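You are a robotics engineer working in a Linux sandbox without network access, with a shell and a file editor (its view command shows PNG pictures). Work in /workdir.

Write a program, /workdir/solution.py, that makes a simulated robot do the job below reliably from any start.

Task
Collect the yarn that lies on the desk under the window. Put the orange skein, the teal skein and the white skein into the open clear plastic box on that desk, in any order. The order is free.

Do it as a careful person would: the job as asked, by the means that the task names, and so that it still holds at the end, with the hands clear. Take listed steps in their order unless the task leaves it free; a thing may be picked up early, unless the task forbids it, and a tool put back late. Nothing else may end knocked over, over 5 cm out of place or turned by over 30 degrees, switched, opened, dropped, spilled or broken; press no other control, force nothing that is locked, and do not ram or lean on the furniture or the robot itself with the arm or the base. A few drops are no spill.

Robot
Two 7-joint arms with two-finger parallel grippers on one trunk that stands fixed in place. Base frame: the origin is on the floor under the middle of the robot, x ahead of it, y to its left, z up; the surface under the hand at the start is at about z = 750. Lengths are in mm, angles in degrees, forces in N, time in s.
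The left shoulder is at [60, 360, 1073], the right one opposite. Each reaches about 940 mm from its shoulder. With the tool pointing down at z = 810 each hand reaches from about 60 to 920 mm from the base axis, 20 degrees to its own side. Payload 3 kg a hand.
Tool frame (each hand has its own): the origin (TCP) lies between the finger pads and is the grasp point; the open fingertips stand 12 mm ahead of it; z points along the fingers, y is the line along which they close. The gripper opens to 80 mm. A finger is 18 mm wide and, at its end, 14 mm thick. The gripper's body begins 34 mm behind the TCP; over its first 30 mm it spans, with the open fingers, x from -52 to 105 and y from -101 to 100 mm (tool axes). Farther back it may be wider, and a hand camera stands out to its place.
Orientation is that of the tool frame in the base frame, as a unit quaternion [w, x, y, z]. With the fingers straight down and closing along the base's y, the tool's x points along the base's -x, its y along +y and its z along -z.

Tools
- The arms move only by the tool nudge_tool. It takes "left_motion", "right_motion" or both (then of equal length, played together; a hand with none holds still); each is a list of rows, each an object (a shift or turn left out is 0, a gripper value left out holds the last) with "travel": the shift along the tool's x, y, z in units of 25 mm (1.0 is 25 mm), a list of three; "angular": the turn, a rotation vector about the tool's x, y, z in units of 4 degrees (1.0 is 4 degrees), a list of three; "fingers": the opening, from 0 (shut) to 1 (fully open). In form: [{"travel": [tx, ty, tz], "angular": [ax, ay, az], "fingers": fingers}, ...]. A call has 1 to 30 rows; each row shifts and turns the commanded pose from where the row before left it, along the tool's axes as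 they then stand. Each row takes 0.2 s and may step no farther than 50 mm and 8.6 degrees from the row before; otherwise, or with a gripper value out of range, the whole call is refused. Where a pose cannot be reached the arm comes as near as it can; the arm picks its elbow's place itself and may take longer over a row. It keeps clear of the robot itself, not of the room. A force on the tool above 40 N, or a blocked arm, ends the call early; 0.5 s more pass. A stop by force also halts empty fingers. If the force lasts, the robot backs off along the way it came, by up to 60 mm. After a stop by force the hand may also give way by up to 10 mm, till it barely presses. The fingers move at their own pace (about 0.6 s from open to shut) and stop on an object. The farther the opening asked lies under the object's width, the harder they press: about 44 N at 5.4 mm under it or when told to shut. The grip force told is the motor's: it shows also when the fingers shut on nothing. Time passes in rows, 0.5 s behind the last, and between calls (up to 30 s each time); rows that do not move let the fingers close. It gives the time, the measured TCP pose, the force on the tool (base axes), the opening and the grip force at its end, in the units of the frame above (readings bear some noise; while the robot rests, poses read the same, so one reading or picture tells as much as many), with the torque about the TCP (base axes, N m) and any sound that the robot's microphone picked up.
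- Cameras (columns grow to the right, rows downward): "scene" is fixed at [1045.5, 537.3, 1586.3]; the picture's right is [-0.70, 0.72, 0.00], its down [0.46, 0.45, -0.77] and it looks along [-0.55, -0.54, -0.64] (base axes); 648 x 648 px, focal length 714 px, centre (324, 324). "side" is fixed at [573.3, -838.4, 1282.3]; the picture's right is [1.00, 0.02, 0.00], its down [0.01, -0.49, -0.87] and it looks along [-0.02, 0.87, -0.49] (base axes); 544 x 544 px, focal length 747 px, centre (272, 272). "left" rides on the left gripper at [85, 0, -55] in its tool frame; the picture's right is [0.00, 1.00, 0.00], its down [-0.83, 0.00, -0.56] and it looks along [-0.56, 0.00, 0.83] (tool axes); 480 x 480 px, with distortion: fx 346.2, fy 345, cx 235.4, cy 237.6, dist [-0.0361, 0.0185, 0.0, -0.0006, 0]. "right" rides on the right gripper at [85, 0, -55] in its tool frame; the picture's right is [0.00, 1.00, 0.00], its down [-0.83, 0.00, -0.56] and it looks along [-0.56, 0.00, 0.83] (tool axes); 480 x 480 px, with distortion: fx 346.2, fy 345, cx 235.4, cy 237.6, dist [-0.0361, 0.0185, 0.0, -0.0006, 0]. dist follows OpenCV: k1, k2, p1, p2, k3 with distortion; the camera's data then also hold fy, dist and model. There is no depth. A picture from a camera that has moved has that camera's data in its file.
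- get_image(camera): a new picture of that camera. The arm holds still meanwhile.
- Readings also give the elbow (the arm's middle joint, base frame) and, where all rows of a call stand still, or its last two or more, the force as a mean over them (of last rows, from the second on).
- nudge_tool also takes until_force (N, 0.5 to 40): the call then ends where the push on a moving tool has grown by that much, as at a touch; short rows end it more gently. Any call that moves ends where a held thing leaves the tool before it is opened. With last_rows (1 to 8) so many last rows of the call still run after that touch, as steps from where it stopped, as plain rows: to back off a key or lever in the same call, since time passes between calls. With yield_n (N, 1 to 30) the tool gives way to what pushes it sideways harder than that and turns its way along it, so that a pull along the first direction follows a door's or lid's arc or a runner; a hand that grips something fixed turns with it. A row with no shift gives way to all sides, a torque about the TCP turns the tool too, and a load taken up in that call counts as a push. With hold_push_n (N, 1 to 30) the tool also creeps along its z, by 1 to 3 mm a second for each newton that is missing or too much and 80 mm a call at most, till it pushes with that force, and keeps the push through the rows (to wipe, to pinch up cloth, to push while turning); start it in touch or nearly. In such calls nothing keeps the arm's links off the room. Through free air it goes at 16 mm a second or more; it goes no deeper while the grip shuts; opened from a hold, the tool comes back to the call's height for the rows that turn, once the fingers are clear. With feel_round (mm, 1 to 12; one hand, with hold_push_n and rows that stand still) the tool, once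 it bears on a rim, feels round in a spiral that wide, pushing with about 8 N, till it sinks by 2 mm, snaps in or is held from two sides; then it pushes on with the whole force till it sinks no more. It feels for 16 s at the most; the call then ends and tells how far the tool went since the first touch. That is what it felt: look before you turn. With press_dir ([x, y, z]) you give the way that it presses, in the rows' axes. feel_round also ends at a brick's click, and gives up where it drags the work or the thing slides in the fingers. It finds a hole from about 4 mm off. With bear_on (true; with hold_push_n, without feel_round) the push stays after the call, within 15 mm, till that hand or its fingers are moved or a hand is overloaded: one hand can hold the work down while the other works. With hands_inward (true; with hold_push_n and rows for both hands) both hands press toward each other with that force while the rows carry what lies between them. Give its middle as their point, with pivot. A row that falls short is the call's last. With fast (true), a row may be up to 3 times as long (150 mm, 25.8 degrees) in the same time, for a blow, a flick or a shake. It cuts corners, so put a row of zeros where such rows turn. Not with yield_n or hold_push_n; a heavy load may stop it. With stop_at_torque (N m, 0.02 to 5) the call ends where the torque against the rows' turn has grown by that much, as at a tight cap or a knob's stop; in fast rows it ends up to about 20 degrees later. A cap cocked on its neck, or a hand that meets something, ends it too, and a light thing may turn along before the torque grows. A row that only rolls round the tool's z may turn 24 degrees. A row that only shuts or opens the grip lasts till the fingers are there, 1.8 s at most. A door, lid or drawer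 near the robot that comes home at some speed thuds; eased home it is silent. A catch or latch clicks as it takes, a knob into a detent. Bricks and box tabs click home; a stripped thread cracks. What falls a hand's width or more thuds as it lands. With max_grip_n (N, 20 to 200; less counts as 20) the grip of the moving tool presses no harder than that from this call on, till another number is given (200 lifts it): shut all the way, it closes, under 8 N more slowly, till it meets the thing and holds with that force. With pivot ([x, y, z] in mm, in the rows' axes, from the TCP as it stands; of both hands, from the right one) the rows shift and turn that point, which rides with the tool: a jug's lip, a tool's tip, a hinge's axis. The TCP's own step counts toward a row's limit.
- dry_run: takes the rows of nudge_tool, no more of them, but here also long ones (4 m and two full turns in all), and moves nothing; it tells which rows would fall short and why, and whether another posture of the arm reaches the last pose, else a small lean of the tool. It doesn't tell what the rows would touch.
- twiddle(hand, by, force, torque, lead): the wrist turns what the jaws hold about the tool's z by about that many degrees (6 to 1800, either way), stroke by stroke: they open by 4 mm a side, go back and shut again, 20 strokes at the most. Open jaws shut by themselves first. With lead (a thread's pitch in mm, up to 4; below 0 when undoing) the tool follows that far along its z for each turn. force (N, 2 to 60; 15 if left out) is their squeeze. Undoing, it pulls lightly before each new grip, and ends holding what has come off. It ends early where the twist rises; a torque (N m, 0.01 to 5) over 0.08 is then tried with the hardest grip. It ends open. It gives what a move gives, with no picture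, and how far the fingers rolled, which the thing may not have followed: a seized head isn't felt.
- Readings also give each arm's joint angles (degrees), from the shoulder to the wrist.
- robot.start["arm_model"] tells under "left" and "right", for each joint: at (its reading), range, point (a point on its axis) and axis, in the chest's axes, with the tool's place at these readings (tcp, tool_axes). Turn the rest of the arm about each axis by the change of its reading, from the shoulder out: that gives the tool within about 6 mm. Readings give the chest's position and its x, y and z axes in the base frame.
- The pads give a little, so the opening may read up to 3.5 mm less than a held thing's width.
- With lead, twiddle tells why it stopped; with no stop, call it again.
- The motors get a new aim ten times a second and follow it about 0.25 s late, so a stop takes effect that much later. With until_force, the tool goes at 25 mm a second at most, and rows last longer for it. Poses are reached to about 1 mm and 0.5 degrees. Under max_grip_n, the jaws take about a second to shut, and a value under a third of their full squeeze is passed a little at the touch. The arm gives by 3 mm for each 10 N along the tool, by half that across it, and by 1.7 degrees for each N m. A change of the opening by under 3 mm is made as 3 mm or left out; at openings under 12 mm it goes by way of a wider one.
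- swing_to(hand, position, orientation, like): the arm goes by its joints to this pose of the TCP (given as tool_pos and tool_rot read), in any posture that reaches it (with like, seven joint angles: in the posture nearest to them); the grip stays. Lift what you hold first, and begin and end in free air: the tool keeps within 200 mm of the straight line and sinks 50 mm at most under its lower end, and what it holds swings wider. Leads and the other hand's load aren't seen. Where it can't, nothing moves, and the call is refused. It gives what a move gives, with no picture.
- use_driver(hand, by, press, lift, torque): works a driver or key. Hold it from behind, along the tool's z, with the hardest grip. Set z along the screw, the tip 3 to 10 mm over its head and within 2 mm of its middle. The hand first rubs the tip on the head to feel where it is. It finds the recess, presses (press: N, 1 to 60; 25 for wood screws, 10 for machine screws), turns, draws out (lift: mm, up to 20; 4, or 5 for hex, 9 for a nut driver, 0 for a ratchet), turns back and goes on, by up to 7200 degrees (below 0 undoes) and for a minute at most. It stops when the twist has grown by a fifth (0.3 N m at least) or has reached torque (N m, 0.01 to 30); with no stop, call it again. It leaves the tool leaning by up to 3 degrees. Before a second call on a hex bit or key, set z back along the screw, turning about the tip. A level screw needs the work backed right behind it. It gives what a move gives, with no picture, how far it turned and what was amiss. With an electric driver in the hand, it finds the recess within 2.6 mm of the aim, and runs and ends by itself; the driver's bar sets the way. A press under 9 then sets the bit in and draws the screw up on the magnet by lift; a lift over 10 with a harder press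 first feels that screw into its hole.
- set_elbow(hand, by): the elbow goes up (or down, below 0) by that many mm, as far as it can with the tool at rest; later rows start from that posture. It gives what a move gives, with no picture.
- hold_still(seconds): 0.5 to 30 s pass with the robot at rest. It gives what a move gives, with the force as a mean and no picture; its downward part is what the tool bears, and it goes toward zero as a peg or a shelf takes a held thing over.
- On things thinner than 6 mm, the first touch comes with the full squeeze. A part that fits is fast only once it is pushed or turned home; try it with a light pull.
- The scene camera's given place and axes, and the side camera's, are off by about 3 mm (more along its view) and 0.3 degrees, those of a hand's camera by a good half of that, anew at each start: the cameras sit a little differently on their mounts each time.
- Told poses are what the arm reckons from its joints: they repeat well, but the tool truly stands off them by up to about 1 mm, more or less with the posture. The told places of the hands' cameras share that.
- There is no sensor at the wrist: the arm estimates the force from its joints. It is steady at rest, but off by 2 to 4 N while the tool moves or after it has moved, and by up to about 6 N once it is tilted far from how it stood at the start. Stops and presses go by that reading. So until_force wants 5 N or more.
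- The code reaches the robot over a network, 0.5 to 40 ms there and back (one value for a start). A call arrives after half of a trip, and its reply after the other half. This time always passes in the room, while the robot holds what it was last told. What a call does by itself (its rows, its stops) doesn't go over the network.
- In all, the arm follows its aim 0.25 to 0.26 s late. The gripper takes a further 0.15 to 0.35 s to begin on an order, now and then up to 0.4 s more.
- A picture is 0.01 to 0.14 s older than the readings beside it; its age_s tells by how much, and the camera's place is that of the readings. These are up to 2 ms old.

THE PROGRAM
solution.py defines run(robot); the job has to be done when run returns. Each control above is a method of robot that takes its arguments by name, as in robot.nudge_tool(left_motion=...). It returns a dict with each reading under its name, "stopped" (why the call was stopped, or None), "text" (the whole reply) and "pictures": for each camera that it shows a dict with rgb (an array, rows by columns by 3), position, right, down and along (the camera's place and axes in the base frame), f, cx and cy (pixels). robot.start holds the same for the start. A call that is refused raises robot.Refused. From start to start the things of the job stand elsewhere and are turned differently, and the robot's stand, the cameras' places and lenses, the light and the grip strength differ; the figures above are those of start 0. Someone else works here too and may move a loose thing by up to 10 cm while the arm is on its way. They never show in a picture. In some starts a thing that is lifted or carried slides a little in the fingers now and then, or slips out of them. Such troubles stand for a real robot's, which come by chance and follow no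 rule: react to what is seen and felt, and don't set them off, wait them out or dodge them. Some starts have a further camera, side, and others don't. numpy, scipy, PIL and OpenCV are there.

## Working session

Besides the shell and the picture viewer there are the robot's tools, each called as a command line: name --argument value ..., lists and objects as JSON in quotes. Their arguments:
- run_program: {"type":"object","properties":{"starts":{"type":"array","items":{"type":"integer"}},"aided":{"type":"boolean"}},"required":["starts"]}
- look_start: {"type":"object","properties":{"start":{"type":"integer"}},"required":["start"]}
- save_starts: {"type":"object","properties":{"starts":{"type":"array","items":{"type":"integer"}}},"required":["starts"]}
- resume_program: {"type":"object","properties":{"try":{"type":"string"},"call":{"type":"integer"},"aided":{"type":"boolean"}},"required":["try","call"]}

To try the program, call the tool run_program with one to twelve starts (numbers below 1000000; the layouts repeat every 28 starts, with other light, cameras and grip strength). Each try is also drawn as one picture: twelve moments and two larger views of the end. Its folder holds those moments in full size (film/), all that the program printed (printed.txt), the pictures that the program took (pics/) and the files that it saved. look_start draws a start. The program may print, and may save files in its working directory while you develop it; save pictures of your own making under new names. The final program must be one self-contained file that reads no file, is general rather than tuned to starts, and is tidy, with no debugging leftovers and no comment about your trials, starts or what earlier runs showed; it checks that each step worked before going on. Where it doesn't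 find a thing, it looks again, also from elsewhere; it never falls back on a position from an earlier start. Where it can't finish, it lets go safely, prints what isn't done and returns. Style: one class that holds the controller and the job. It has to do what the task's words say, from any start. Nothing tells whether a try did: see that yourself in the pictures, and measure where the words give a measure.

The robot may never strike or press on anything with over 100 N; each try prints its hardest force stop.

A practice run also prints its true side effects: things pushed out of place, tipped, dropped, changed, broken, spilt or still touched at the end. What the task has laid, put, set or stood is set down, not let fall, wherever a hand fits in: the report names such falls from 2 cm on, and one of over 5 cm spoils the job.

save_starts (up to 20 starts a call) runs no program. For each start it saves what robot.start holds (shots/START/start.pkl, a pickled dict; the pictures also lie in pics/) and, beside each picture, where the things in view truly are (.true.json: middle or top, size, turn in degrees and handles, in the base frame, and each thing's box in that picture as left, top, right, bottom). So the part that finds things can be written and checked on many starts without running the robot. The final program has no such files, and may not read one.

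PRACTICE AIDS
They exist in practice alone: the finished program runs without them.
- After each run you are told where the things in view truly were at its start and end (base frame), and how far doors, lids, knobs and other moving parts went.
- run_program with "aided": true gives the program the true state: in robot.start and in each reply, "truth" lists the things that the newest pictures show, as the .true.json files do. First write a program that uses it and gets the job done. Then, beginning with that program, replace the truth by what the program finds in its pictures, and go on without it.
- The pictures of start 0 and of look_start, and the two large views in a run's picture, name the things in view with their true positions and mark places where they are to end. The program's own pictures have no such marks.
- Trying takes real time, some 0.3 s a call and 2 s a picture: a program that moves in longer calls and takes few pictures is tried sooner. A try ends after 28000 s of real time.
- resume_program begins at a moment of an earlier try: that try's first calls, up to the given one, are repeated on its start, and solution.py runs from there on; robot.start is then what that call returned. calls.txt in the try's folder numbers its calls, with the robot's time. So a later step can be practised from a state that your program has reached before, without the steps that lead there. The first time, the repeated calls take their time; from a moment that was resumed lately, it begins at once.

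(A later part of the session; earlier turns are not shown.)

```bash
cd /workdir; cat > summ.py <<'E'
import pickle,json,glob,os
import numpy as np
for s in sorted(int(x) for x in os.listdir('shots')):
    d=pickle.load(open(f'shots/{s}/start.pkl','rb'))
    th={}
    for f in glob.glob(f'shots/{s}/pics/*.true.json'):
        for t in json.load(open(f))['things']:
            th[(t['name'],tuple(t['centre']))]=t
    print(s,list(d['pictures']),d['left_tool_pos'],d['right_tool_pos'],d['chest position'], d['left_tool_rot'],d['right_tool_rot'],d['pictures']['scene']['position'])
    for k,t in sorted(th.items()):
        print('    ',t['name'],t['centre'],t.get('size'),t.get('yaw'),t.get('tilt'),t.get('foot_top_z'),t.get('axis',''))
E
python3 summ.py
```

```text
0 ['scene', 'right', 'left', 'side'] [502.7, 159.0, 1199.6] [576.0, -281.0, 1168.4] [0.1, -0.1, 1073.0] [0.0, 0.0, 1.0, 0.0] [0.0, 0.0, 1.0, 0.0] [1045.5  537.3 1586.3]
     webcam shutter [913.0, 28.0, 1173.0] None None None None [-0.22, -0.97, 0.0]
     yarn box [634.0, 250.0, 830.0] [248.0, 298.0, 160.0] -176.0 0 [750.0, 910.0] 
     yarn skein [594.0, -169.0, 787.0] [160.0, 72.0, 75.0] 68.0 0 [750.0, 825.0] 
     yarn skein [643.0, -322.0, 787.0] [160.0, 72.0, 75.0] -180.0 0 [750.0, 825.0] 
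     yarn skein [755.0, -29.0, 787.0] [160.0, 72.0, 75.0] -85.0 0 [750.0, 825.0] 
1 ['scene', 'right', 'left', 'side'] [572.3, 239.8, 1153.4] [623.6, -293.5, 1132.4] [-0.1, 0.0, 1073.2] [0.0, 0.0, 1.0, 0.0] [0.001, 0.0, 1.0, 0.0] [ 412.3 -617.5 1467.7]
     day planner [767.0, -478.0, 781.0] [240.0, 300.0, 18.0] -99.0 0 [772.0, 790.0] 
     memo pad [762.0, -477.0, 818.0] [90.0, 140.0, 4.0] -95.0 0 [816.0, 820.0] 
     order book [765.0, -482.0, 757.0] [240.0, 300.0, 14.0] -96.0 0 [750.0, 764.0] 
     pocket folder [761.0, -484.0, 797.0] [240.0, 300.0, 14.0] -96.0 0 [790.0, 804.0] 
     pocket folder [765.0, -484.0, 768.0] [240.0, 300.0, 8.0] -98.0 0 [764.0, 772.0] 
     sale computer power button [875.0, -139.0, 839.0] None None None None [0.97, -0.22, -0.07]
     tablet case [761.0, -479.0, 810.0] [200.0, 270.0, 12.0] -97.0 0 [804.0, 816.0] 
     yarn box [642.0, 297.0, 830.0] [248.0, 298.0, 160.0] 168.0 0 [750.0, 910.0] 
     yarn skein [591.0, -209.0, 787.0] [160.0, 72.0, 75.0] 177.0 0 [750.0, 825.0] 
     yarn skein [632.0, -107.0, 787.0] [160.0, 72.0, 75.0] 170.0 0 [750.0, 825.0] 
     yarn skein [708.0, 43.0, 787.0] [160.0, 72.0, 75.0] 31.0 0 [750.0, 825.0] 
2 ['scene', 'right', 'left', 'side'] [634.1, 193.2, 1220.9] [550.1, -285.3, 1230.2] [0.2, -0.0, 1073.1] [-0.001, 0.0, 1.0, 0.001] [0.002, 0.001, 1.0, 0.0] [ 996.8  507.4 1692.1]
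     sale computer [964.0, 16.0, 967.0] [516.0, 180.0, 435.0] -103.0 0 [750.0, 1185.0] 
     webcam shutter [913.0, 28.0, 1173.0] None None None None [-0.22, -0.97, 0.0]
     yarn box [670.0, 240.0, 830.0] [248.0, 298.0, 160.0] 0.0 0 [750.0, 910.0] 
     yarn skein [639.0, -151.0, 787.0] [160.0, 72.0, 75.0] -19.0 0 [750.0, 825.0] 
     yarn skein [642.0, -11.0, 787.0] [160.0, 72.0, 75.0] 178.0 0 [750.0, 825.0] 
     yarn skein [746.0, -327.0, 787.0] [160.0, 72.0, 75.0] 178.0 0 [750.0, 825.0] 
3 ['scene', 'right', 'left', 'side'] [490.6, 181.0, 1176.3] [513.0, -276.6, 1169.2] [0.0, -0.1, 1073.0] [0.0, -0.001, 1.0, 0.0] [0.0, 0.0, 1.0, 0.0] [ 738.  -497.6 1667.3]
     webcam shutter [913.0, 77.0, 1173.0] None None None None [-0.23, -0.97, 0.0]
     yarn box [670.0, 290.0, 830.0] [248.0, 298.0, 160.0] 0.0 0 [750.0, 910.0] 
     yarn skein [609.0, -264.0, 787.0] [160.0, 72.0, 75.0] 0.0 0 [750.0, 825.0] 
     yarn skein [701.0, 52.0, 787.0] [160.0, 72.0, 75.0] 19.0 0 [750.0, 825.0] 
     yarn skein [716.0, -129.0, 787.0] [160.0, 72.0, 75.0] 26.0 0 [750.0, 825.0] 
4 ['scene', 'right', 'left', 'side'] [522.5, 197.5, 1188.1] [546.4, -238.9, 1155.7] [-0.0, 0.0, 1072.9] [0.0, 0.0, 1.0, 0.0] [0.0, 0.0, 1.0, 0.0] [ 760.8  613.4 1649.8]
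     yarn box [670.0, 240.0, 830.0] [248.0, 298.0, 160.0] 0.0 0 [750.0, 910.0] 
     yarn skein [635.0, -71.0, 787.0] [160.0, 72.0, 75.0] 3.0 0 [750.0, 825.0] 
     yarn skein [646.0, -267.0, 787.0] [160.0, 72.0, 75.0] -165.0 0 [750.0, 825.0] 
     yarn skein [700.0, -160.0, 787.0] [160.0, 72.0, 75.0] 0.0 0 [750.0, 825.0] 
5 ['scene', 'right', 'left', 'side'] [586.0, 207.0, 1157.7] [529.4, -282.2, 1130.2] [-0.1, 0.1, 1073.0] [0.0, -0.001, 1.0, 0.0] [0.0, 0.0, 1.0, 0.0] [ 760.6  847.1 1937.7]
     webcam shutter [913.0, 28.0, 1173.0] None None None None [-0.22, -0.97, 0.0]
     yarn box [670.0, 240.0, 830.0] [248.0, 298.0, 160.0] 0.0 0 [750.0, 910.0] 
     yarn skein [662.0, -166.0, 787.0] [160.0, 72.0, 75.0] -33.0 0 [750.0, 825.0] 
     yarn skein [680.0, -20.0, 787.0] [160.0, 72.0, 75.0] 0.0 0 [750.0, 825.0] 
     yarn skein [700.0, -300.0, 787.0] [160.0, 72.0, 75.0] 0.0 0 [750.0, 825.0] 
6 ['scene', 'right', 'left', 'side'] [573.0, 208.4, 1181.3] [472.1, -261.5, 1193.9] [0.0, 0.1, 1073.1] [0.0, 0.0, 1.0, 0.0] [0.0, 0.0, 1.0, 0.0] [ 294.9  722.8 1553.7]
     webcam shutter [913.0, 77.0, 1173.0] None None None None [-0.23, -0.97, 0.0]
     yarn box [642.0, 299.0, 830.0] [248.0, 298.0, 160.0] -91.0 0 [750.0, 910.0] 
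     yarn skein [632.0, 36.0, 787.0] [160.0, 72.0, 75.0] -30.0 0 [750.0, 825.0] 
     yarn skein [638.0, -142.0, 787.0] [160.0, 72.0, 75.0] -180.0 0 [750.0, 825.0] 
     yarn skein [700.0, -250.0, 787.0] [160.0, 72.0, 75.0] 0.0 0 [750.0, 825.0] 
7 ['scene', 'right', 'left', 'side'] [497.7, 233.0, 1126.2] [592.7, -190.6, 1148.4] [-0.1, -0.0, 1073.1] [0.001, 0.0, 1.0, 0.0] [0.0, 0.001, 1.0, 0.0] [ 960.8 -559.7 1495.4]
     memo pad [762.0, -427.0, 818.0] [90.0, 140.0, 4.0] -95.0 0 [816.0, 820.0] 
     sale computer power button [875.0, -89.0, 839.0] None None None None [0.97, -0.22, -0.07]
     tablet case [761.0, -429.0, 810.0] [200.0, 270.0, 12.0] -97.0 0 [804.0, 816.0] 
     webcam shutter [913.0, 127.0, 1173.0] None None None None [-0.23, -0.97, 0.0]
     yarn box [670.0, 340.0, 830.0] [248.0, 298.0, 160.0] 0.0 0 [750.0, 910.0] 
     yarn skein [671.0, -40.0, 787.0] [160.0, 72.0, 75.0] 177.0 0 [750.0, 825.0] 
     yarn skein [679.0, -200.0, 787.0] [160.0, 72.0, 75.0] 159.0 0 [750.0, 825.0] 
     yarn skein [711.0, 61.0, 787.0] [160.0, 72.0, 75.0] -1.0 0 [750.0, 825.0] 
8 ['scene', 'right', 'left', 'side'] [489.6, 274.0, 1182.1] [517.2, -229.9, 1204.2] [0.1, -0.1, 1072.8] [0.0, 0.0, 1.0, 0.0] [0.0, 0.0, 1.0, 0.0] [ 289.7  824.4 1457.6]
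     webcam shutter [913.0, 127.0, 1173.0] None None None None [-0.23, -0.97, 0.0]
     yarn box [670.0, 340.0, 830.0] [248.0, 298.0, 160.0] 0.0 0 [750.0, 910.0] 
     yarn skein [602.0, 55.0, 787.0] [160.0, 72.0, 75.0] -4.0 0 [750.0, 825.0] 
     yarn skein [635.0, -47.0, 787.0] [160.0, 72.0, 75.0] 8.0 0 [750.0, 825.0] 
     yarn skein [661.0, -160.0, 787.0] [160.0, 72.0, 75.0] -172.0 0 [750.0, 825.0] 
9 ['scene', 'right', 'left', 'side'] [527.2, 163.4, 1211.3] [491.2, -242.3, 1174.6] [0.1, 0.0, 1073.2] [0.001, 0.001, 1.0, -0.001] [0.0, 0.0, 1.0, 0.0] [  76.9  635.1 1504.5]
     webcam shutter [913.0, 77.0, 1173.0] None None None None [-0.23, -0.97, 0.0]
     yarn box [670.0, 290.0, 830.0] [248.0, 298.0, 160.0] 0.0 0 [750.0, 910.0] 
     yarn skein [637.0, -89.0, 787.0] [160.0, 72.0, 75.0] 6.0 0 [750.0, 825.0] 
     yarn skein [677.0, 44.0, 787.0] [160.0, 72.0, 75.0] -32.0 0 [750.0, 825.0] 
     yarn skein [805.0, -268.0, 787.0] [160.0, 72.0, 75.0] 1.0 0 [750.0, 825.0] 
10 ['scene', 'right', 'left', 'side'] [632.2, 280.2, 1222.1] [605.7, -286.3, 1209.7] [-0.1, 0.0, 1073.1] [0.0, 0.0, 1.0, 0.0] [0.001, -0.001, 1.0, 0.0] [ 922.1  631.6 1669.8]
     webcam shutter [913.0, 78.0, 1173.0] None None None None [-0.22, -0.97, 0.0]
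     yarn box [640.0, 313.0, 830.0] [248.0, 298.0, 160.0] 12.0 0 [750.0, 910.0] 
     yarn skein [629.0, -85.0, 787.0] [160.0, 72.0, 75.0] 158.0 0 [750.0, 825.0] 
     yarn skein [695.0, 38.0, 787.0] [160.0, 72.0, 75.0] -1.0 0 [750.0, 825.0] 
     yarn skein [717.0, -216.0, 787.0] [160.0, 72.0, 75.0] -174.0 0 [750.0, 825.0] 
11 ['scene', 'right', 'left', 'side'] [478.6, 233.3, 1187.5] [609.0, -210.8, 1127.5] [-0.1, -0.1, 1073.0] [0.0, 0.0, 1.0, 0.0] [0.0, 0.0, 1.0, 0.0] [ 758.1  662.1 1719.1]
     memo pad [812.0, -427.0, 818.0] [90.0, 140.0, 4.0] -95.0 0 [816.0, 820.0] 
     pocket folder [811.0, -434.0, 797.0] [240.0, 300.0, 14.0] -96.0 0 [790.0, 804.0] 
     sale computer power button [925.0, -89.0, 839.0] None None None None [0.97, -0.22, -0.07]
     tablet case [811.0, -429.0, 810.0] [200.0, 270.0, 12.0] -97.0 0 [804.0, 816.0] 
     yarn box [720.0, 340.0, 830.0] [248.0, 298.0, 160.0] 0.0 0 [750.0, 910.0] 
     yarn skein [678.0, -56.0, 787.0] [160.0, 72.0, 75.0] -141.0 0 [750.0, 825.0] 
     yarn skein [725.0, -196.0, 787.0] [160.0, 72.0, 75.0] 175.0 0 [750.0, 825.0] 
     yarn skein [730.0, 80.0, 787.0] [160.0, 72.0, 75.0] 0.0 0 [750.0, 825.0] 
12 ['scene', 'right', 'left', 'side'] [562.4, 303.6, 1192.7] [526.4, -215.3, 1215.8] [-0.0, 0.1, 1073.0] [-0.001, 0.0, 1.0, 0.0] [0.0, 0.0, 1.0, 0.0] [ 937.4 -652.6 1932.1]
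     webcam shutter [913.0, 127.0, 1173.0] None None None None [-0.23, -0.97, 0.0]
     yarn box [670.0, 340.0, 830.0] [248.0, 298.0, 160.0] 0.0 0 [750.0, 910.0] 
     yarn skein [594.0, 128.0, 787.0] [160.0, 72.0, 75.0] 5.0 0 [750.0, 825.0] 
     yarn skein [648.0, -223.0, 787.0] [160.0, 72.0, 75.0] -177.0 0 [750.0, 825.0] 
     yarn skein [721.0, -30.0, 787.0] [160.0, 72.0, 75.0] -64.0 0 [750.0, 825.0] 
13 ['scene', 'right', 'left', 'side'] [626.0, 213.0, 1129.4] [502.7, -251.1, 1170.5] [-0.1, -0.2, 1072.9] [0.0, 0.0, 1.0, 0.0] [0.0, 0.001, 1.0, 0.0] [ 956.8 -523.4 1588.2]
     calculator equals key [850.0, 292.0, 764.0] None None None None [0.0, 0.0, -1.0]
     calculator minus key [863.0, 260.0, 764.0] None None None None [0.0, 0.0, -1.0]
     calculator plus key [841.0, 268.0, 764.0] None None None None [0.0, 0.0, -1.0]
     calculator three key [872.0, 284.0, 764.0] None None None None [0.0, 0.0, -1.0]
     calculator times key [885.0, 252.0, 764.0] None None None None [0.0, 0.0, -1.0]
     calculator zero key [859.0, 315.0, 764.0] None None None None [0.0, 0.0, -1.0]
     sale computer [964.0, 66.0, 967.0] [516.0, 180.0, 435.0] -103.0 0 [750.0, 1185.0] 
     webcam shutter [913.0, 77.0, 1173.0] None None None None [-0.23, -0.97, 0.0]
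     yarn box [670.0, 290.0, 830.0] [248.0, 298.0, 160.0] 0.0 0 [750.0, 910.0] 
     yarn skein [599.0, 28.0, 787.0] [160.0, 72.0, 75.0] -142.0 0 [750.0, 825.0] 
     yarn skein [647.0, -263.0, 787.0] [160.0, 72.0, 75.0] 164.0 0 [750.0, 825.0] 
     yarn skein [717.0, -119.0, 787.0] [160.0, 72.0, 75.0] -171.0 0 [750.0, 825.0] 
14 ['scene', 'right', 'left', 'side'] [588.9, 163.1, 1224.8] [587.7, -307.6, 1229.7] [0.0, 0.1, 1073.1] [0.0, 0.0, 1.0, 0.0] [0.0, 0.0, 1.0, 0.0] [ 987.9  524.5 1639.3]
     webcam shutter [913.0, 28.0, 1173.0] None None None None [-0.22, -0.97, 0.0]
     yarn box [646.0, 233.0, 830.0] [248.0, 298.0, 160.0] -170.0 0 [750.0, 910.0] 
     yarn skein [634.0, -316.0, 787.0] [160.0, 72.0, 75.0] 165.0 0 [750.0, 825.0] 
     yarn skein [635.0, -177.0, 787.0] [160.0, 72.0, 75.0] 4.0 0 [750.0, 825.0] 
     yarn skein [670.0, -41.0, 787.0] [160.0, 72.0, 75.0] -169.0 0 [750.0, 825.0] 
15 ['scene', 'right', 'left', 'side'] [533.5, 260.9, 1187.9] [597.9, -215.0, 1187.6] [-0.1, 0.1, 1072.9] [0.0, 0.0, 1.0, 0.0] [0.001, 0.002, 1.0, -0.001] [ 111.1  722.8 1482.4]
     webcam shutter [913.0, 127.0, 1173.0] None None None None [-0.23, -0.97, 0.0]
     yarn box [670.0, 340.0, 830.0] [248.0, 298.0, 160.0] 0.0 0 [750.0, 910.0] 
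     yarn skein [626.0, 78.0, 787.0] [160.0, 72.0, 75.0] -138.0 0 [750.0, 825.0] 
     yarn skein [700.0, -60.0, 787.0] [160.0, 72.0, 75.0] 0.0 0 [750.0, 825.0] 
     yarn skein [714.0, -155.0, 787.0] [160.0, 72.0, 75.0] -4.0 0 [750.0, 825.0] 
16 ['scene', 'right', 'left', 'side'] [482.0, 221.7, 1165.1] [611.8, -269.3, 1129.2] [0.2, -0.2, 1073.0] [-0.001, 0.001, 1.0, -0.001] [0.0, 0.001, 1.0, 0.001] [ 710.2  841.4 1451.9]
     day planner [767.0, -478.0, 781.0] [240.0, 300.0, 18.0] -99.0 0 [772.0, 790.0] 
     memo pad [762.0, -477.0, 818.0] [90.0, 140.0, 4.0] -95.0 0 [816.0, 820.0] 
     pocket folder [761.0, -484.0, 797.0] [240.0, 300.0, 14.0] -96.0 0 [790.0, 804.0] 
     pocket folder [765.0, -484.0, 768.0] [240.0, 300.0, 8.0] -98.0 0 [764.0, 772.0] 
     sale computer power button [875.0, -139.0, 839.0] None None None None [0.97, -0.22, -0.07]
     tablet case [761.0, -479.0, 810.0] [200.0, 270.0, 12.0] -97.0 0 [804.0, 816.0] 
     yarn box [635.0, 294.0, 830.0] [248.0, 298.0, 160.0] 89.0 0 [750.0, 910.0] 
     yarn skein [593.0, -6.0, 787.0] [160.0, 72.0, 75.0] -170.0 0 [750.0, 825.0] 
     yarn skein [700.0, -250.0, 787.0] [160.0, 72.0, 75.0] 0.0 0 [750.0, 825.0] 
     yarn skein [722.0, -148.0, 787.0] [160.0, 72.0, 75.0] -177.0 0 [750.0, 825.0] 
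17 ['scene', 'right', 'left', 'side'] [547.8, 165.1, 1130.6] [635.8, -282.6, 1210.5] [0.1, 0.2, 1073.0] [0.001, 0.001, 1.0, 0.0] [0.0, 0.0, 1.0, 0.0] [ 990.3  461.5 1723.3]
     sale computer [964.0, 66.0, 967.0] [516.0, 180.0, 435.0] -103.0 0 [750.0, 1185.0] 
     webcam shutter [913.0, 77.0, 1173.0] None None None None [-0.23, -0.97, 0.0]
     yarn box [670.0, 290.0, 830.0] [248.0, 298.0, 160.0] 0.0 0 [750.0, 910.0] 
     yarn skein [634.0, 33.0, 787.0] [160.0, 72.0, 75.0] -154.0 0 [750.0, 825.0] 
     yarn skein [677.0, -116.0, 787.0] [160.0, 72.0, 75.0] -18.0 0 [750.0, 825.0] 
     yarn skein [700.0, -250.0, 787.0] [160.0, 72.0, 75.0] 0.0 0 [750.0, 825.0] 
18 ['scene', 'right', 'left', 'side'] [537.8, 129.3, 1132.8] [506.1, -331.0, 1129.9] [-0.0, 0.1, 1072.9] [0.001, 0.0, 1.0, 0.0] [0.002, -0.002, 1.0, -0.001] [ 815.5  698.  1550. ]
     memo pad [763.0, -527.0, 818.0] [90.0, 140.0, 4.0] -95.0 0 [816.0, 820.0] 
     yarn box [670.0, 240.0, 830.0] [248.0, 298.0, 160.0] 0.0 0 [750.0, 910.0] 
     yarn skein [630.0, -148.0, 787.0] [160.0, 72.0, 75.0] 159.0 0 [750.0, 825.0] 
     yarn skein [669.0, -287.0, 787.0] [160.0, 72.0, 75.0] 5.0 0 [750.0, 825.0] 
     yarn skein [680.0, -20.0, 787.0] [160.0, 72.0, 75.0] 0.0 0 [750.0, 825.0] 
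19 ['scene', 'right', 'left', 'side'] [545.2, 171.6, 1141.5] [497.6, -222.7, 1165.6] [-0.0, 0.1, 1072.9] [0.0, 0.0, 1.0, 0.0] [-0.001, -0.001, 1.0, 0.0] [ 968.6  593.2 1600.5]
     webcam shutter [913.0, 77.0, 1173.0] None None None None [-0.23, -0.97, 0.0]
     yarn box [647.0, 262.0, 830.0] [248.0, 298.0, 160.0] 8.0 0 [750.0, 910.0] 
     yarn skein [624.0, -265.0, 787.0] [160.0, 72.0, 75.0] 8.0 0 [750.0, 825.0] 
     yarn skein [637.0, 9.0, 787.0] [160.0, 72.0, 75.0] 167.0 0 [750.0, 825.0] 
     yarn skein [700.0, -110.0, 787.0] [160.0, 72.0, 75.0] 0.0 0 [750.0, 825.0] 
20 ['scene', 'right', 'left', 'side'] [651.5, 183.8, 1220.2] [544.8, -311.2, 1206.2] [-0.2, -0.0, 1072.8] [0.0, 0.0, 1.0, 0.0] [0.0, 0.0, 1.0, 0.0] [ 292.2  749.9 1481. ]
     sale computer [964.0, 66.0, 967.0] [516.0, 180.0, 435.0] -103.0 0 [750.0, 1185.0] 
     webcam shutter [913.0, 78.0, 1173.0] None None None None [-0.22, -0.97, 0.0]
     yarn box [670.0, 290.0, 830.0] [248.0, 298.0, 160.0] 0.0 0 [750.0, 910.0] 
     yarn skein [660.0, -13.0, 787.0] [160.0, 72.0, 75.0] 0.0 0 [750.0, 825.0] 
     yarn skein [700.0, -250.0, 787.0] [160.0, 72.0, 75.0] 0.0 0 [750.0, 825.0] 
     yarn skein [707.0, -161.0, 787.0] [160.0, 72.0, 75.0] 180.0 0 [750.0, 825.0] 
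21 ['scene', 'right', 'left', 'side'] [595.7, 236.8, 1166.1] [478.1, -222.6, 1139.7] [0.0, 0.1, 1073.1] [-0.001, 0.0, 1.0, 0.0] [0.0, -0.001, 1.0, 0.0] [ 882.1 -486.7 1618. ]
     sale computer [964.0, 66.0, 967.0] [516.0, 180.0, 435.0] -103.0 0 [750.0, 1185.0] 
     webcam shutter [913.0, 77.0, 1173.0] None None None None [-0.23, -0.97, 0.0]
     yarn box [629.0, 304.0, 830.0] [248.0, 298.0, 160.0] 7.0 0 [750.0, 910.0] 
     yarn skein [618.0, 27.0, 787.0] [160.0, 72.0, 75.0] -134.0 0 [750.0, 825.0] 
     yarn skein [680.0, -217.0, 787.0] [160.0, 72.0, 75.0] 3.0 0 [750.0, 825.0] 
     yarn skein [700.0, -110.0, 787.0] [160.0, 72.0, 75.0] 0.0 0 [750.0, 825.0] 
22 ['scene', 'right', 'left', 'side'] [520.4, 254.2, 1131.1] [643.5, -245.2, 1132.4] [0.0, 0.0, 1073.2] [0.0, 0.001, 1.0, 0.001] [0.0, 0.0, 1.0, 0.0] [ 917.1  537.7 1745.6]
     day planner [767.0, -428.0, 781.0] [240.0, 300.0, 18.0] -99.0 0 [772.0, 790.0] 
     memo pad [762.0, -427.0, 818.0] [90.0, 140.0, 4.0] -95.0 0 [816.0, 820.0] 
     order book [765.0, -432.0, 757.0] [240.0, 300.0, 14.0] -96.0 0 [750.0, 764.0] 
     pocket folder [761.0, -434.0, 797.0] [240.0, 300.0, 14.0] -96.0 0 [790.0, 804.0] 
     pocket folder [765.0, -434.0, 768.0] [240.0, 300.0, 8.0] -98.0 0 [764.0, 772.0] 
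     sale computer power button [875.0, -89.0, 839.0] None None None None [0.97, -0.22, -0.07]
     tablet case [761.0, -429.0, 810.0] [200.0, 270.0, 12.0] -97.0 0 [804.0, 816.0] 
     webcam shutter [913.0, 127.0, 1173.0] None None None None [-0.23, -0.97, 0.0]
     yarn box [635.0, 350.0, 830.0] [248.0, 298.0, 160.0] -179.0 0 [750.0, 910.0] 
     yarn skein [625.0, 91.0, 787.0] [160.0, 72.0, 75.0] -135.0 0 [750.0, 825.0] 
     yarn skein [665.0, -65.0, 787.0] [160.0, 72.0, 75.0] 0.0 0 [750.0, 825.0] 
     yarn skein [679.0, -195.0, 787.0] [160.0, 72.0, 75.0] -7.0 0 [750.0, 825.0] 
23 ['scene', 'right', 'left', 'side'] [493.9, 277.0, 1145.3] [547.7, -125.1, 1226.3] [-0.1, -0.1, 1073.1] [0.0, 0.0, 1.0, 0.0] [0.0, 0.0, 1.0, 0.0] [ 971.6 -731.2 1826. ]
     webcam shutter [913.0, 127.0, 1173.0] None None None None [-0.23, -0.97, 0.0]
     yarn box [637.0, 433.0, 830.0] [248.0, 298.0, 160.0] 175.0 0 [750.0, 910.0] 
     yarn skein [603.0, 127.0, 787.0] [160.0, 72.0, 75.0] -172.0 0 [750.0, 825.0] 
     yarn skein [640.0, -205.0, 787.0] [160.0, 72.0, 75.0] 180.0 0 [750.0, 825.0] 
     yarn skein [652.0, -47.0, 787.0] [160.0, 72.0, 75.0] -24.0 0 [750.0, 825.0] 
24 ['scene', 'right', 'left', 'side'] [466.0, 280.1, 1137.9] [495.1, -156.7, 1203.7] [-0.1, 0.0, 1073.0] [0.0, 0.0, 1.0, 0.0] [-0.001, 0.0, 1.0, 0.001] [ 960.  -495.9 1551.1]
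     yarn box [670.0, 340.0, 830.0] [248.0, 298.0, 160.0] 0.0 0 [750.0, 910.0] 
     yarn skein [594.0, -70.0, 787.0] [160.0, 72.0, 75.0] 13.0 0 [750.0, 825.0] 
     yarn skein [655.0, -219.0, 787.0] [160.0, 72.0, 75.0] 176.0 0 [750.0, 825.0] 
     yarn skein [701.0, 78.0, 787.0] [160.0, 72.0, 75.0] 20.0 0 [750.0, 825.0] 
25 ['scene', 'right', 'left', 'side'] [639.6, 271.9, 1185.8] [515.8, -207.3, 1147.4] [0.0, 0.0, 1072.9] [0.0, 0.0, 1.0, 0.0] [0.0, -0.001, 1.0, 0.0] [1020.6  382.3 1788.2]
     webcam shutter [913.0, 28.0, 1173.0] None None None None [-0.22, -0.97, 0.0]
     yarn box [634.0, 288.0, 830.0] [248.0, 298.0, 160.0] 1.0 0 [750.0, 910.0] 
     yarn skein [600.0, -23.0, 787.0] [160.0, 72.0, 75.0] -96.0 0 [750.0, 825.0] 
     yarn skein [711.0, -125.0, 787.0] [160.0, 72.0, 75.0] 84.0 0 [750.0, 825.0] 
     yarn skein [740.0, -317.0, 787.0] [160.0, 72.0, 75.0] 175.0 0 [750.0, 825.0] 
26 ['scene', 'right', 'left', 'side'] [626.4, 303.6, 1201.1] [559.1, -168.1, 1197.1] [0.1, 0.0, 1073.0] [-0.001, 0.0, 1.0, -0.001] [0.0, 0.0, 1.0, 0.0] [ 242.8  655.7 1630.3]
     sale computer [964.0, 116.0, 967.0] [516.0, 180.0, 435.0] -103.0 0 [750.0, 1185.0] 
     webcam shutter [913.0, 127.0, 1173.0] None None None None [-0.23, -0.97, 0.0]
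     yarn box [658.0, 322.0, 830.0] [248.0, 298.0, 160.0] 177.0 0 [750.0, 910.0] 
     yarn skein [626.0, 43.0, 787.0] [160.0, 72.0, 75.0] 171.0 0 [750.0, 825.0] 
     yarn skein [664.0, -188.0, 787.0] [160.0, 72.0, 75.0] 177.0 0 [750.0, 825.0] 
     yarn skein [700.0, -60.0, 787.0] [160.0, 72.0, 75.0] 0.0 0 [750.0, 825.0] 
27 ['scene', 'right', 'left', 'side'] [621.6, 289.2, 1142.5] [535.8, -258.1, 1146.6] [-0.0, -0.1, 1073.0] [0.001, 0.0, 1.0, 0.0] [0.0, 0.001, 1.0, 0.0] [ 346.4  738.2 1548.5]
     calculator equals key [850.0, 292.0, 764.0] None None None None [0.0, 0.0, -1.0]
     calculator minus key [863.0, 260.0, 764.0] None None None None [0.0, 0.0, -1.0]
     calculator plus key [841.0, 268.0, 764.0] None None None None [0.0, 0.0, -1.0]
     calculator zero key [859.0, 315.0, 764.0] None None None None [0.0, 0.0, -1.0]
     sale computer [964.0, 66.0, 967.0] [516.0, 180.0, 435.0] -103.0 0 [750.0, 1185.0] 
     yarn box [670.0, 290.0, 830.0] [248.0, 298.0, 160.0] 0.0 0 [750.0, 910.0] 
     yarn skein [659.0, 35.0, 787.0] [160.0, 72.0, 75.0] -69.0 0 [750.0, 825.0] 
     yarn skein [680.0, -255.0, 787.0] [160.0, 72.0, 75.0] 1.0 0 [750.0, 825.0] 
     yarn skein [710.0, -131.0, 787.0] [160.0, 72.0, 75.0] 17.0 0 [750.0, 825.0] 
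28 ['scene', 'right', 'left', 'side'] [597.8, 170.0, 1133.5] [473.4, -304.4, 1131.3] [-0.1, -0.0, 1072.6] [0.0, 0.0, 1.0, 0.0] [0.0, 0.0, 1.0, 0.0] [ 998.1 -789.6 1866.5]
     calculator plus key [841.0, 218.0, 764.0] None None None None [0.0, 0.0, -1.0]
     sale computer [964.0, 16.0, 967.0] [516.0, 180.0, 435.0] -103.0 0 [750.0, 1185.0] 
     webcam shutter [913.0, 27.0, 1173.0] None None None None [-0.23, -0.97, 0.0]
     yarn box [634.0, 250.0, 830.0] [248.0, 298.0, 160.0] -176.0 0 [750.0, 910.0] 
     yarn skein [594.0, -169.0, 787.0] [160.0, 72.0, 75.0] 68.0 0 [750.0, 825.0] 
     yarn skein [643.0, -322.0, 787.0] [160.0, 72.0, 75.0] -180.0 0 [750.0, 825.0] 
     yarn skein [755.0, -29.0, 787.0] [160.0, 72.0, 75.0] -85.0 0 [750.0, 825.0] 
29 ['scene', 'right', 'left', 'side'] [533.6, 264.8, 1169.3] [611.3, -226.0, 1139.8] [0.1, 0.1, 1072.8] [0.0, 0.001, 1.0, 0.0] [0.001, 0.0, 1.0, -0.001] [ 288.7 -592.3 1442.6]
     memo pad [762.0, -477.0, 818.0] [90.0, 140.0, 4.0] -95.0 0 [816.0, 820.0] 
     sale computer power button [875.0, -139.0, 839.0] None None None None [0.97, -0.22, -0.07]
     tablet case [761.0, -479.0, 810.0] [200.0, 270.0, 12.0] -97.0 0 [804.0, 816.0] 
     yarn box [642.0, 297.0, 830.0] [248.0, 298.0, 160.0] 168.0 0 [750.0, 910.0] 
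     yarn skein [591.0, -209.0, 787.0] [160.0, 72.0, 75.0] 177.0 0 [750.0, 825.0] 
     yarn skein [632.0, -107.0, 787.0] [160.0, 72.0, 75.0] 170.0 0 [750.0, 825.0] 
     yarn skein [708.0, 43.0, 787.0] [160.0, 72.0, 75.0] 31.0 0 [750.0, 825.0] 
30 ['scene', 'right', 'left', 'side'] [650.5, 229.6, 1215.3] [637.9, -278.9, 1211.0] [-0.1, 0.1, 1073.1] [0.0, 0.0, 1.0, 0.0] [0.0, 0.0, 1.0, 0.0] [  60.1 -966.5 1621.8]
     sale computer [964.0, 16.0, 967.0] [516.0, 180.0, 435.0] -103.0 0 [750.0, 1185.0] 
     webcam shutter [913.0, 27.0, 1173.0] None None None None [-0.23, -0.97, 0.0]
     yarn box [670.0, 240.0, 830.0] [248.0, 298.0, 160.0] 0.0 0 [750.0, 910.0] 
     yarn skein [639.0, -151.0, 787.0] [160.0, 72.0, 75.0] -19.0 0 [750.0, 825.0] 
     yarn skein [642.0, -11.0, 787.0] [160.0, 72.0, 75.0] 178.0 0 [750.0, 825.0] 
     yarn skein [746.0, -327.0, 787.0] [160.0, 72.0, 75.0] 178.0 0 [750.0, 825.0] 
31 ['scene', 'right', 'left', 'side'] [607.2, 218.6, 1163.2] [460.0, -229.2, 1133.0] [0.0, -0.2, 1073.0] [0.0, 0.0, 1.0, 0.0] [0.0, 0.0, 1.0, 0.0] [ 445.7 -619.3 1542.9]
     sale computer [964.0, 66.0, 967.0] [516.0, 180.0, 435.0] -103.0 0 [750.0, 1185.0] 
     webcam shutter [913.0, 78.0, 1173.0] None None None None [-0.22, -0.97, 0.0]
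     yarn box [670.0, 290.0, 830.0] [248.0, 298.0, 160.0] 0.0 0 [750.0, 910.0] 
     yarn skein [609.0, -264.0, 787.0] [160.0, 72.0, 75.0] 0.0 0 [750.0, 825.0] 
     yarn skein [701.0, 52.0, 787.0] [160.0, 72.0, 75.0] 20.0 0 [750.0, 825.0] 
     yarn skein [716.0, -129.0, 787.0] [160.0, 72.0, 75.0] 26.0 0 [750.0, 825.0] 
32 ['scene', 'right', 'left', 'side'] [534.1, 182.2, 1159.5] [507.7, -325.9, 1204.2] [0.0, 0.0, 1073.0] [0.001, 0.001, 1.0, 0.0] [-0.001, 0.0, 1.0, 0.0] [1001.7  831.1 1848. ]
     webcam shutter [913.0, 28.0, 1173.0] None None None None [-0.22, -0.97, 0.0]
     yarn box [670.0, 240.0, 830.0] [248.0, 298.0, 160.0] 0.0 0 [750.0, 910.0] 
     yarn skein [635.0, -71.0, 787.0] [160.0, 72.0, 75.0] 4.0 0 [750.0, 825.0] 
     yarn skein [646.0, -267.0, 787.0] [160.0, 72.0, 75.0] -165.0 0 [750.0, 825.0] 
     yarn skein [700.0, -160.0, 787.0] [160.0, 72.0, 75.0] 0.0 0 [750.0, 825.0] 
33 ['scene', 'right', 'left', 'side'] [586.1, 144.8, 1181.8] [559.7, -239.5, 1128.5] [-0.1, -0.1, 1073.0] [0.0, 0.0, 1.0, 0.0] [0.0, 0.0, 1.0, 0.0] [  932.7 -1018.3  1606.6]
     sale computer [964.0, 16.0, 967.0] [516.0, 180.0, 435.0] -103.0 0 [750.0, 1185.0] 
     sale computer power button [875.0, -189.0, 839.0] None None None None [0.97, -0.22, -0.07]
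     webcam shutter [913.0, 28.0, 1173.0] None None None None [-0.22, -0.97, 0.0]
     yarn box [670.0, 240.0, 830.0] [248.0, 298.0, 160.0] 0.0 0 [750.0, 910.0] 
     yarn skein [662.0, -166.0, 787.0] [160.0, 72.0, 75.0] -33.0 0 [750.0, 825.0] 
     yarn skein [680.0, -20.0, 787.0] [160.0, 72.0, 75.0] 0.0 0 [750.0, 825.0] 
     yarn skein [700.0, -300.0, 787.0] [160.0, 72.0, 75.0] 0.0 0 [750.0, 825.0] 
34 ['scene', 'right', 'left', 'side'] [567.2, 239.6, 1129.8] [486.3, -183.3, 1199.4] [0.0, 0.0, 1072.8] [0.0, 0.0, 1.0, 0.0] [0.0, 0.0, 1.0, 0.0] [ 167.2  633.4 1570. ]
     webcam shutter [913.0, 77.0, 1173.0] None None None None [-0.23, -0.97, 0.0]
     yarn box [642.0, 299.0, 830.0] [248.0, 298.0, 160.0] -91.0 0 [750.0, 910.0] 
     yarn skein [632.0, 36.0, 787.0] [160.0, 72.0, 75.0] -30.0 0 [750.0, 825.0] 
     yarn skein [638.0, -142.0, 787.0] [160.0, 72.0, 75.0] -180.0 0 [750.0, 825.0] 
     yarn skein [700.0, -250.0, 787.0] [160.0, 72.0, 75.0] 0.0 0 [750.0, 825.0] 
35 ['scene', 'right', 'left', 'side'] [500.7, 279.6, 1162.7] [649.4, -236.1, 1168.5] [0.1, -0.1, 1073.1] [0.0, 0.0, 1.0, 0.0] [0.0, 0.0, 1.0, 0.0] [ 871.7  779.8 1557.6]
     day planner [767.0, -428.0, 781.0] [240.0, 300.0, 18.0] -99.0 0 [772.0, 790.0] 
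     memo pad [762.0, -427.0, 818.0] [90.0, 140.0, 4.0] -95.0 0 [816.0, 820.0] 
     pocket folder [761.0, -434.0, 797.0] [240.0, 300.0, 14.0] -96.0 0 [790.0, 804.0] 
     sale computer power button [875.0, -89.0, 839.0] None None None None [0.97, -0.22, -0.07]
     tablet case [761.0, -429.0, 810.0] [200.0, 270.0, 12.0] -97.0 0 [804.0, 816.0] 
     yarn box [670.0, 340.0, 830.0] [248.0, 298.0, 160.0] 0.0 0 [750.0, 910.0] 
     yarn skein [671.0, -40.0, 787.0] [160.0, 72.0, 75.0] 177.0 0 [750.0, 825.0] 
     yarn skein [679.0, -200.0, 787.0] [160.0, 72.0, 75.0] 159.0 0 [750.0, 825.0] 
     yarn skein [711.0, 61.0, 787.0] [160.0, 72.0, 75.0] -1.0 0 [750.0, 825.0] 
36 ['scene', 'right', 'left', 'side'] [459.9, 251.9, 1158.1] [558.2, -150.9, 1134.0] [-0.0, 0.1, 1073.0] [0.0, 0.001, 1.0, 0.0] [0.0, 0.0, 1.0, 0.0] [1030.   598.  1613.8]
     sale computer power button [875.0, -89.0, 839.0] None None None None [0.97, -0.22, -0.07]
     yarn box [670.0, 340.0, 830.0] [248.0, 298.0, 160.0] 0.0 0 [750.0, 910.0] 
     yarn skein [602.0, 55.0, 787.0] [160.0, 72.0, 75.0] -4.0 0 [750.0, 825.0] 
     yarn skein [635.0, -47.0, 787.0] [160.0, 72.0, 75.0] 8.0 0 [750.0, 825.0] 
     yarn skein [661.0, -160.0, 787.0] [160.0, 72.0, 75.0] -172.0 0 [750.0, 825.0] 
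37 ['scene', 'right', 'left', 'side'] [509.0, 222.6, 1130.4] [489.3, -198.8, 1142.9] [0.0, -0.2, 1073.0] [0.001, 0.001, 1.0, 0.0] [0.0, 0.0, 1.0, 0.0] [ 717.1 -674.4 1581.2]
     webcam shutter [913.0, 77.0, 1173.0] None None None None [-0.23, -0.97, 0.0]
     yarn box [670.0, 290.0, 830.0] [248.0, 298.0, 160.0] 0.0 0 [750.0, 910.0] 
     yarn skein [637.0, -89.0, 787.0] [160.0, 72.0, 75.0] 6.0 0 [750.0, 825.0] 
     yarn skein [677.0, 44.0, 787.0] [160.0, 72.0, 75.0] -32.0 0 [750.0, 825.0] 
     yarn skein [805.0, -268.0, 787.0] [160.0, 72.0, 75.0] 1.0 0 [750.0, 825.0] 
38 ['scene', 'right', 'left', 'side'] [508.0, 259.4, 1188.3] [581.9, -222.6, 1169.7] [-0.1, 0.1, 1073.0] [-0.001, -0.001, 1.0, 0.0] [0.0, 0.0, 1.0, 0.0] [ 164.7  778.3 1480.2]
     sale computer power button [875.0, -139.0, 839.0] None None None None [0.97, -0.22, -0.07]
     webcam shutter [913.0, 78.0, 1173.0] None None None None [-0.22, -0.97, 0.0]
     yarn box [640.0, 313.0, 830.0] [248.0, 298.0, 160.0] 12.0 0 [750.0, 910.0] 
     yarn skein [629.0, -85.0, 787.0] [160.0, 72.0, 75.0] 158.0 0 [750.0, 825.0] 
     yarn skein [695.0, 38.0, 787.0] [160.0, 72.0, 75.0] -1.0 0 [750.0, 825.0] 
     yarn skein [717.0, -216.0, 787.0] [160.0, 72.0, 75.0] -174.0 0 [750.0, 825.0] 
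39 ['scene', 'right', 'left', 'side'] [530.0, 243.5, 1216.7] [569.9, -241.8, 1128.9] [-0.0, -0.1, 1072.8] [0.0, 0.0, 1.0, 0.0] [-0.001, 0.0, 1.0, 0.001] [  -8.   878.3 1762.4]
     memo pad [813.0, -427.0, 818.0] [90.0, 140.0, 4.0] -95.0 0 [816.0, 820.0] 
     tablet case [811.0, -428.0, 810.0] [200.0, 270.0, 12.0] -97.0 0 [804.0, 816.0] 
     yarn box [720.0, 340.0, 830.0] [248.0, 298.0, 160.0] 0.0 0 [750.0, 910.0] 
     yarn skein [678.0, -56.0, 787.0] [160.0, 72.0, 75.0] -141.0 0 [750.0, 825.0] 
     yarn skein [725.0, -196.0, 787.0] [160.0, 72.0, 75.0] 175.0 0 [750.0, 825.0] 
     yarn skein [730.0, 80.0, 787.0] [160.0, 72.0, 75.0] 0.0 0 [750.0, 825.0] 
```

```bash
cd /workdir; mkdir -p v; cat > mont.py <<'E'
import pickle,sys,numpy as np,cv2
def mont(starts,cams,out,sz=400,cols=4):
    ims=[]
    for s in starts:
        d=pickle.load(open(f'shots/{s}/start.pkl','rb'))
        for c in cams:
            im=cv2.resize(d['pictures'][c]['rgb'][:,:,::-1],(sz,sz),interpolation=cv2.INTER_AREA).copy()
            cv2.putText(im,f'{s}{c}',(5,20),0,.6,(0,255,255),2)
            ims.append(im)
    while len(ims)%cols: ims.append(np.zeros_like(ims[0]))
    cv2.imwrite(out,np.vstack([np.hstack(ims[i:i+cols]) for i in range(0,len(ims),cols)]))
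if __name__=='__main__':
    mont(range(1,5),['scene','right','left','side'],'v/m1.png')
    mont(range(5,13),['right','left'],'v/m2.png')
    mont(range(13,21),['right','left'],'v/m3.png')
    mont(range(5,21),['scene'],'v/m4.png')
E
python3 mont.py
```

```text
(no output)
```

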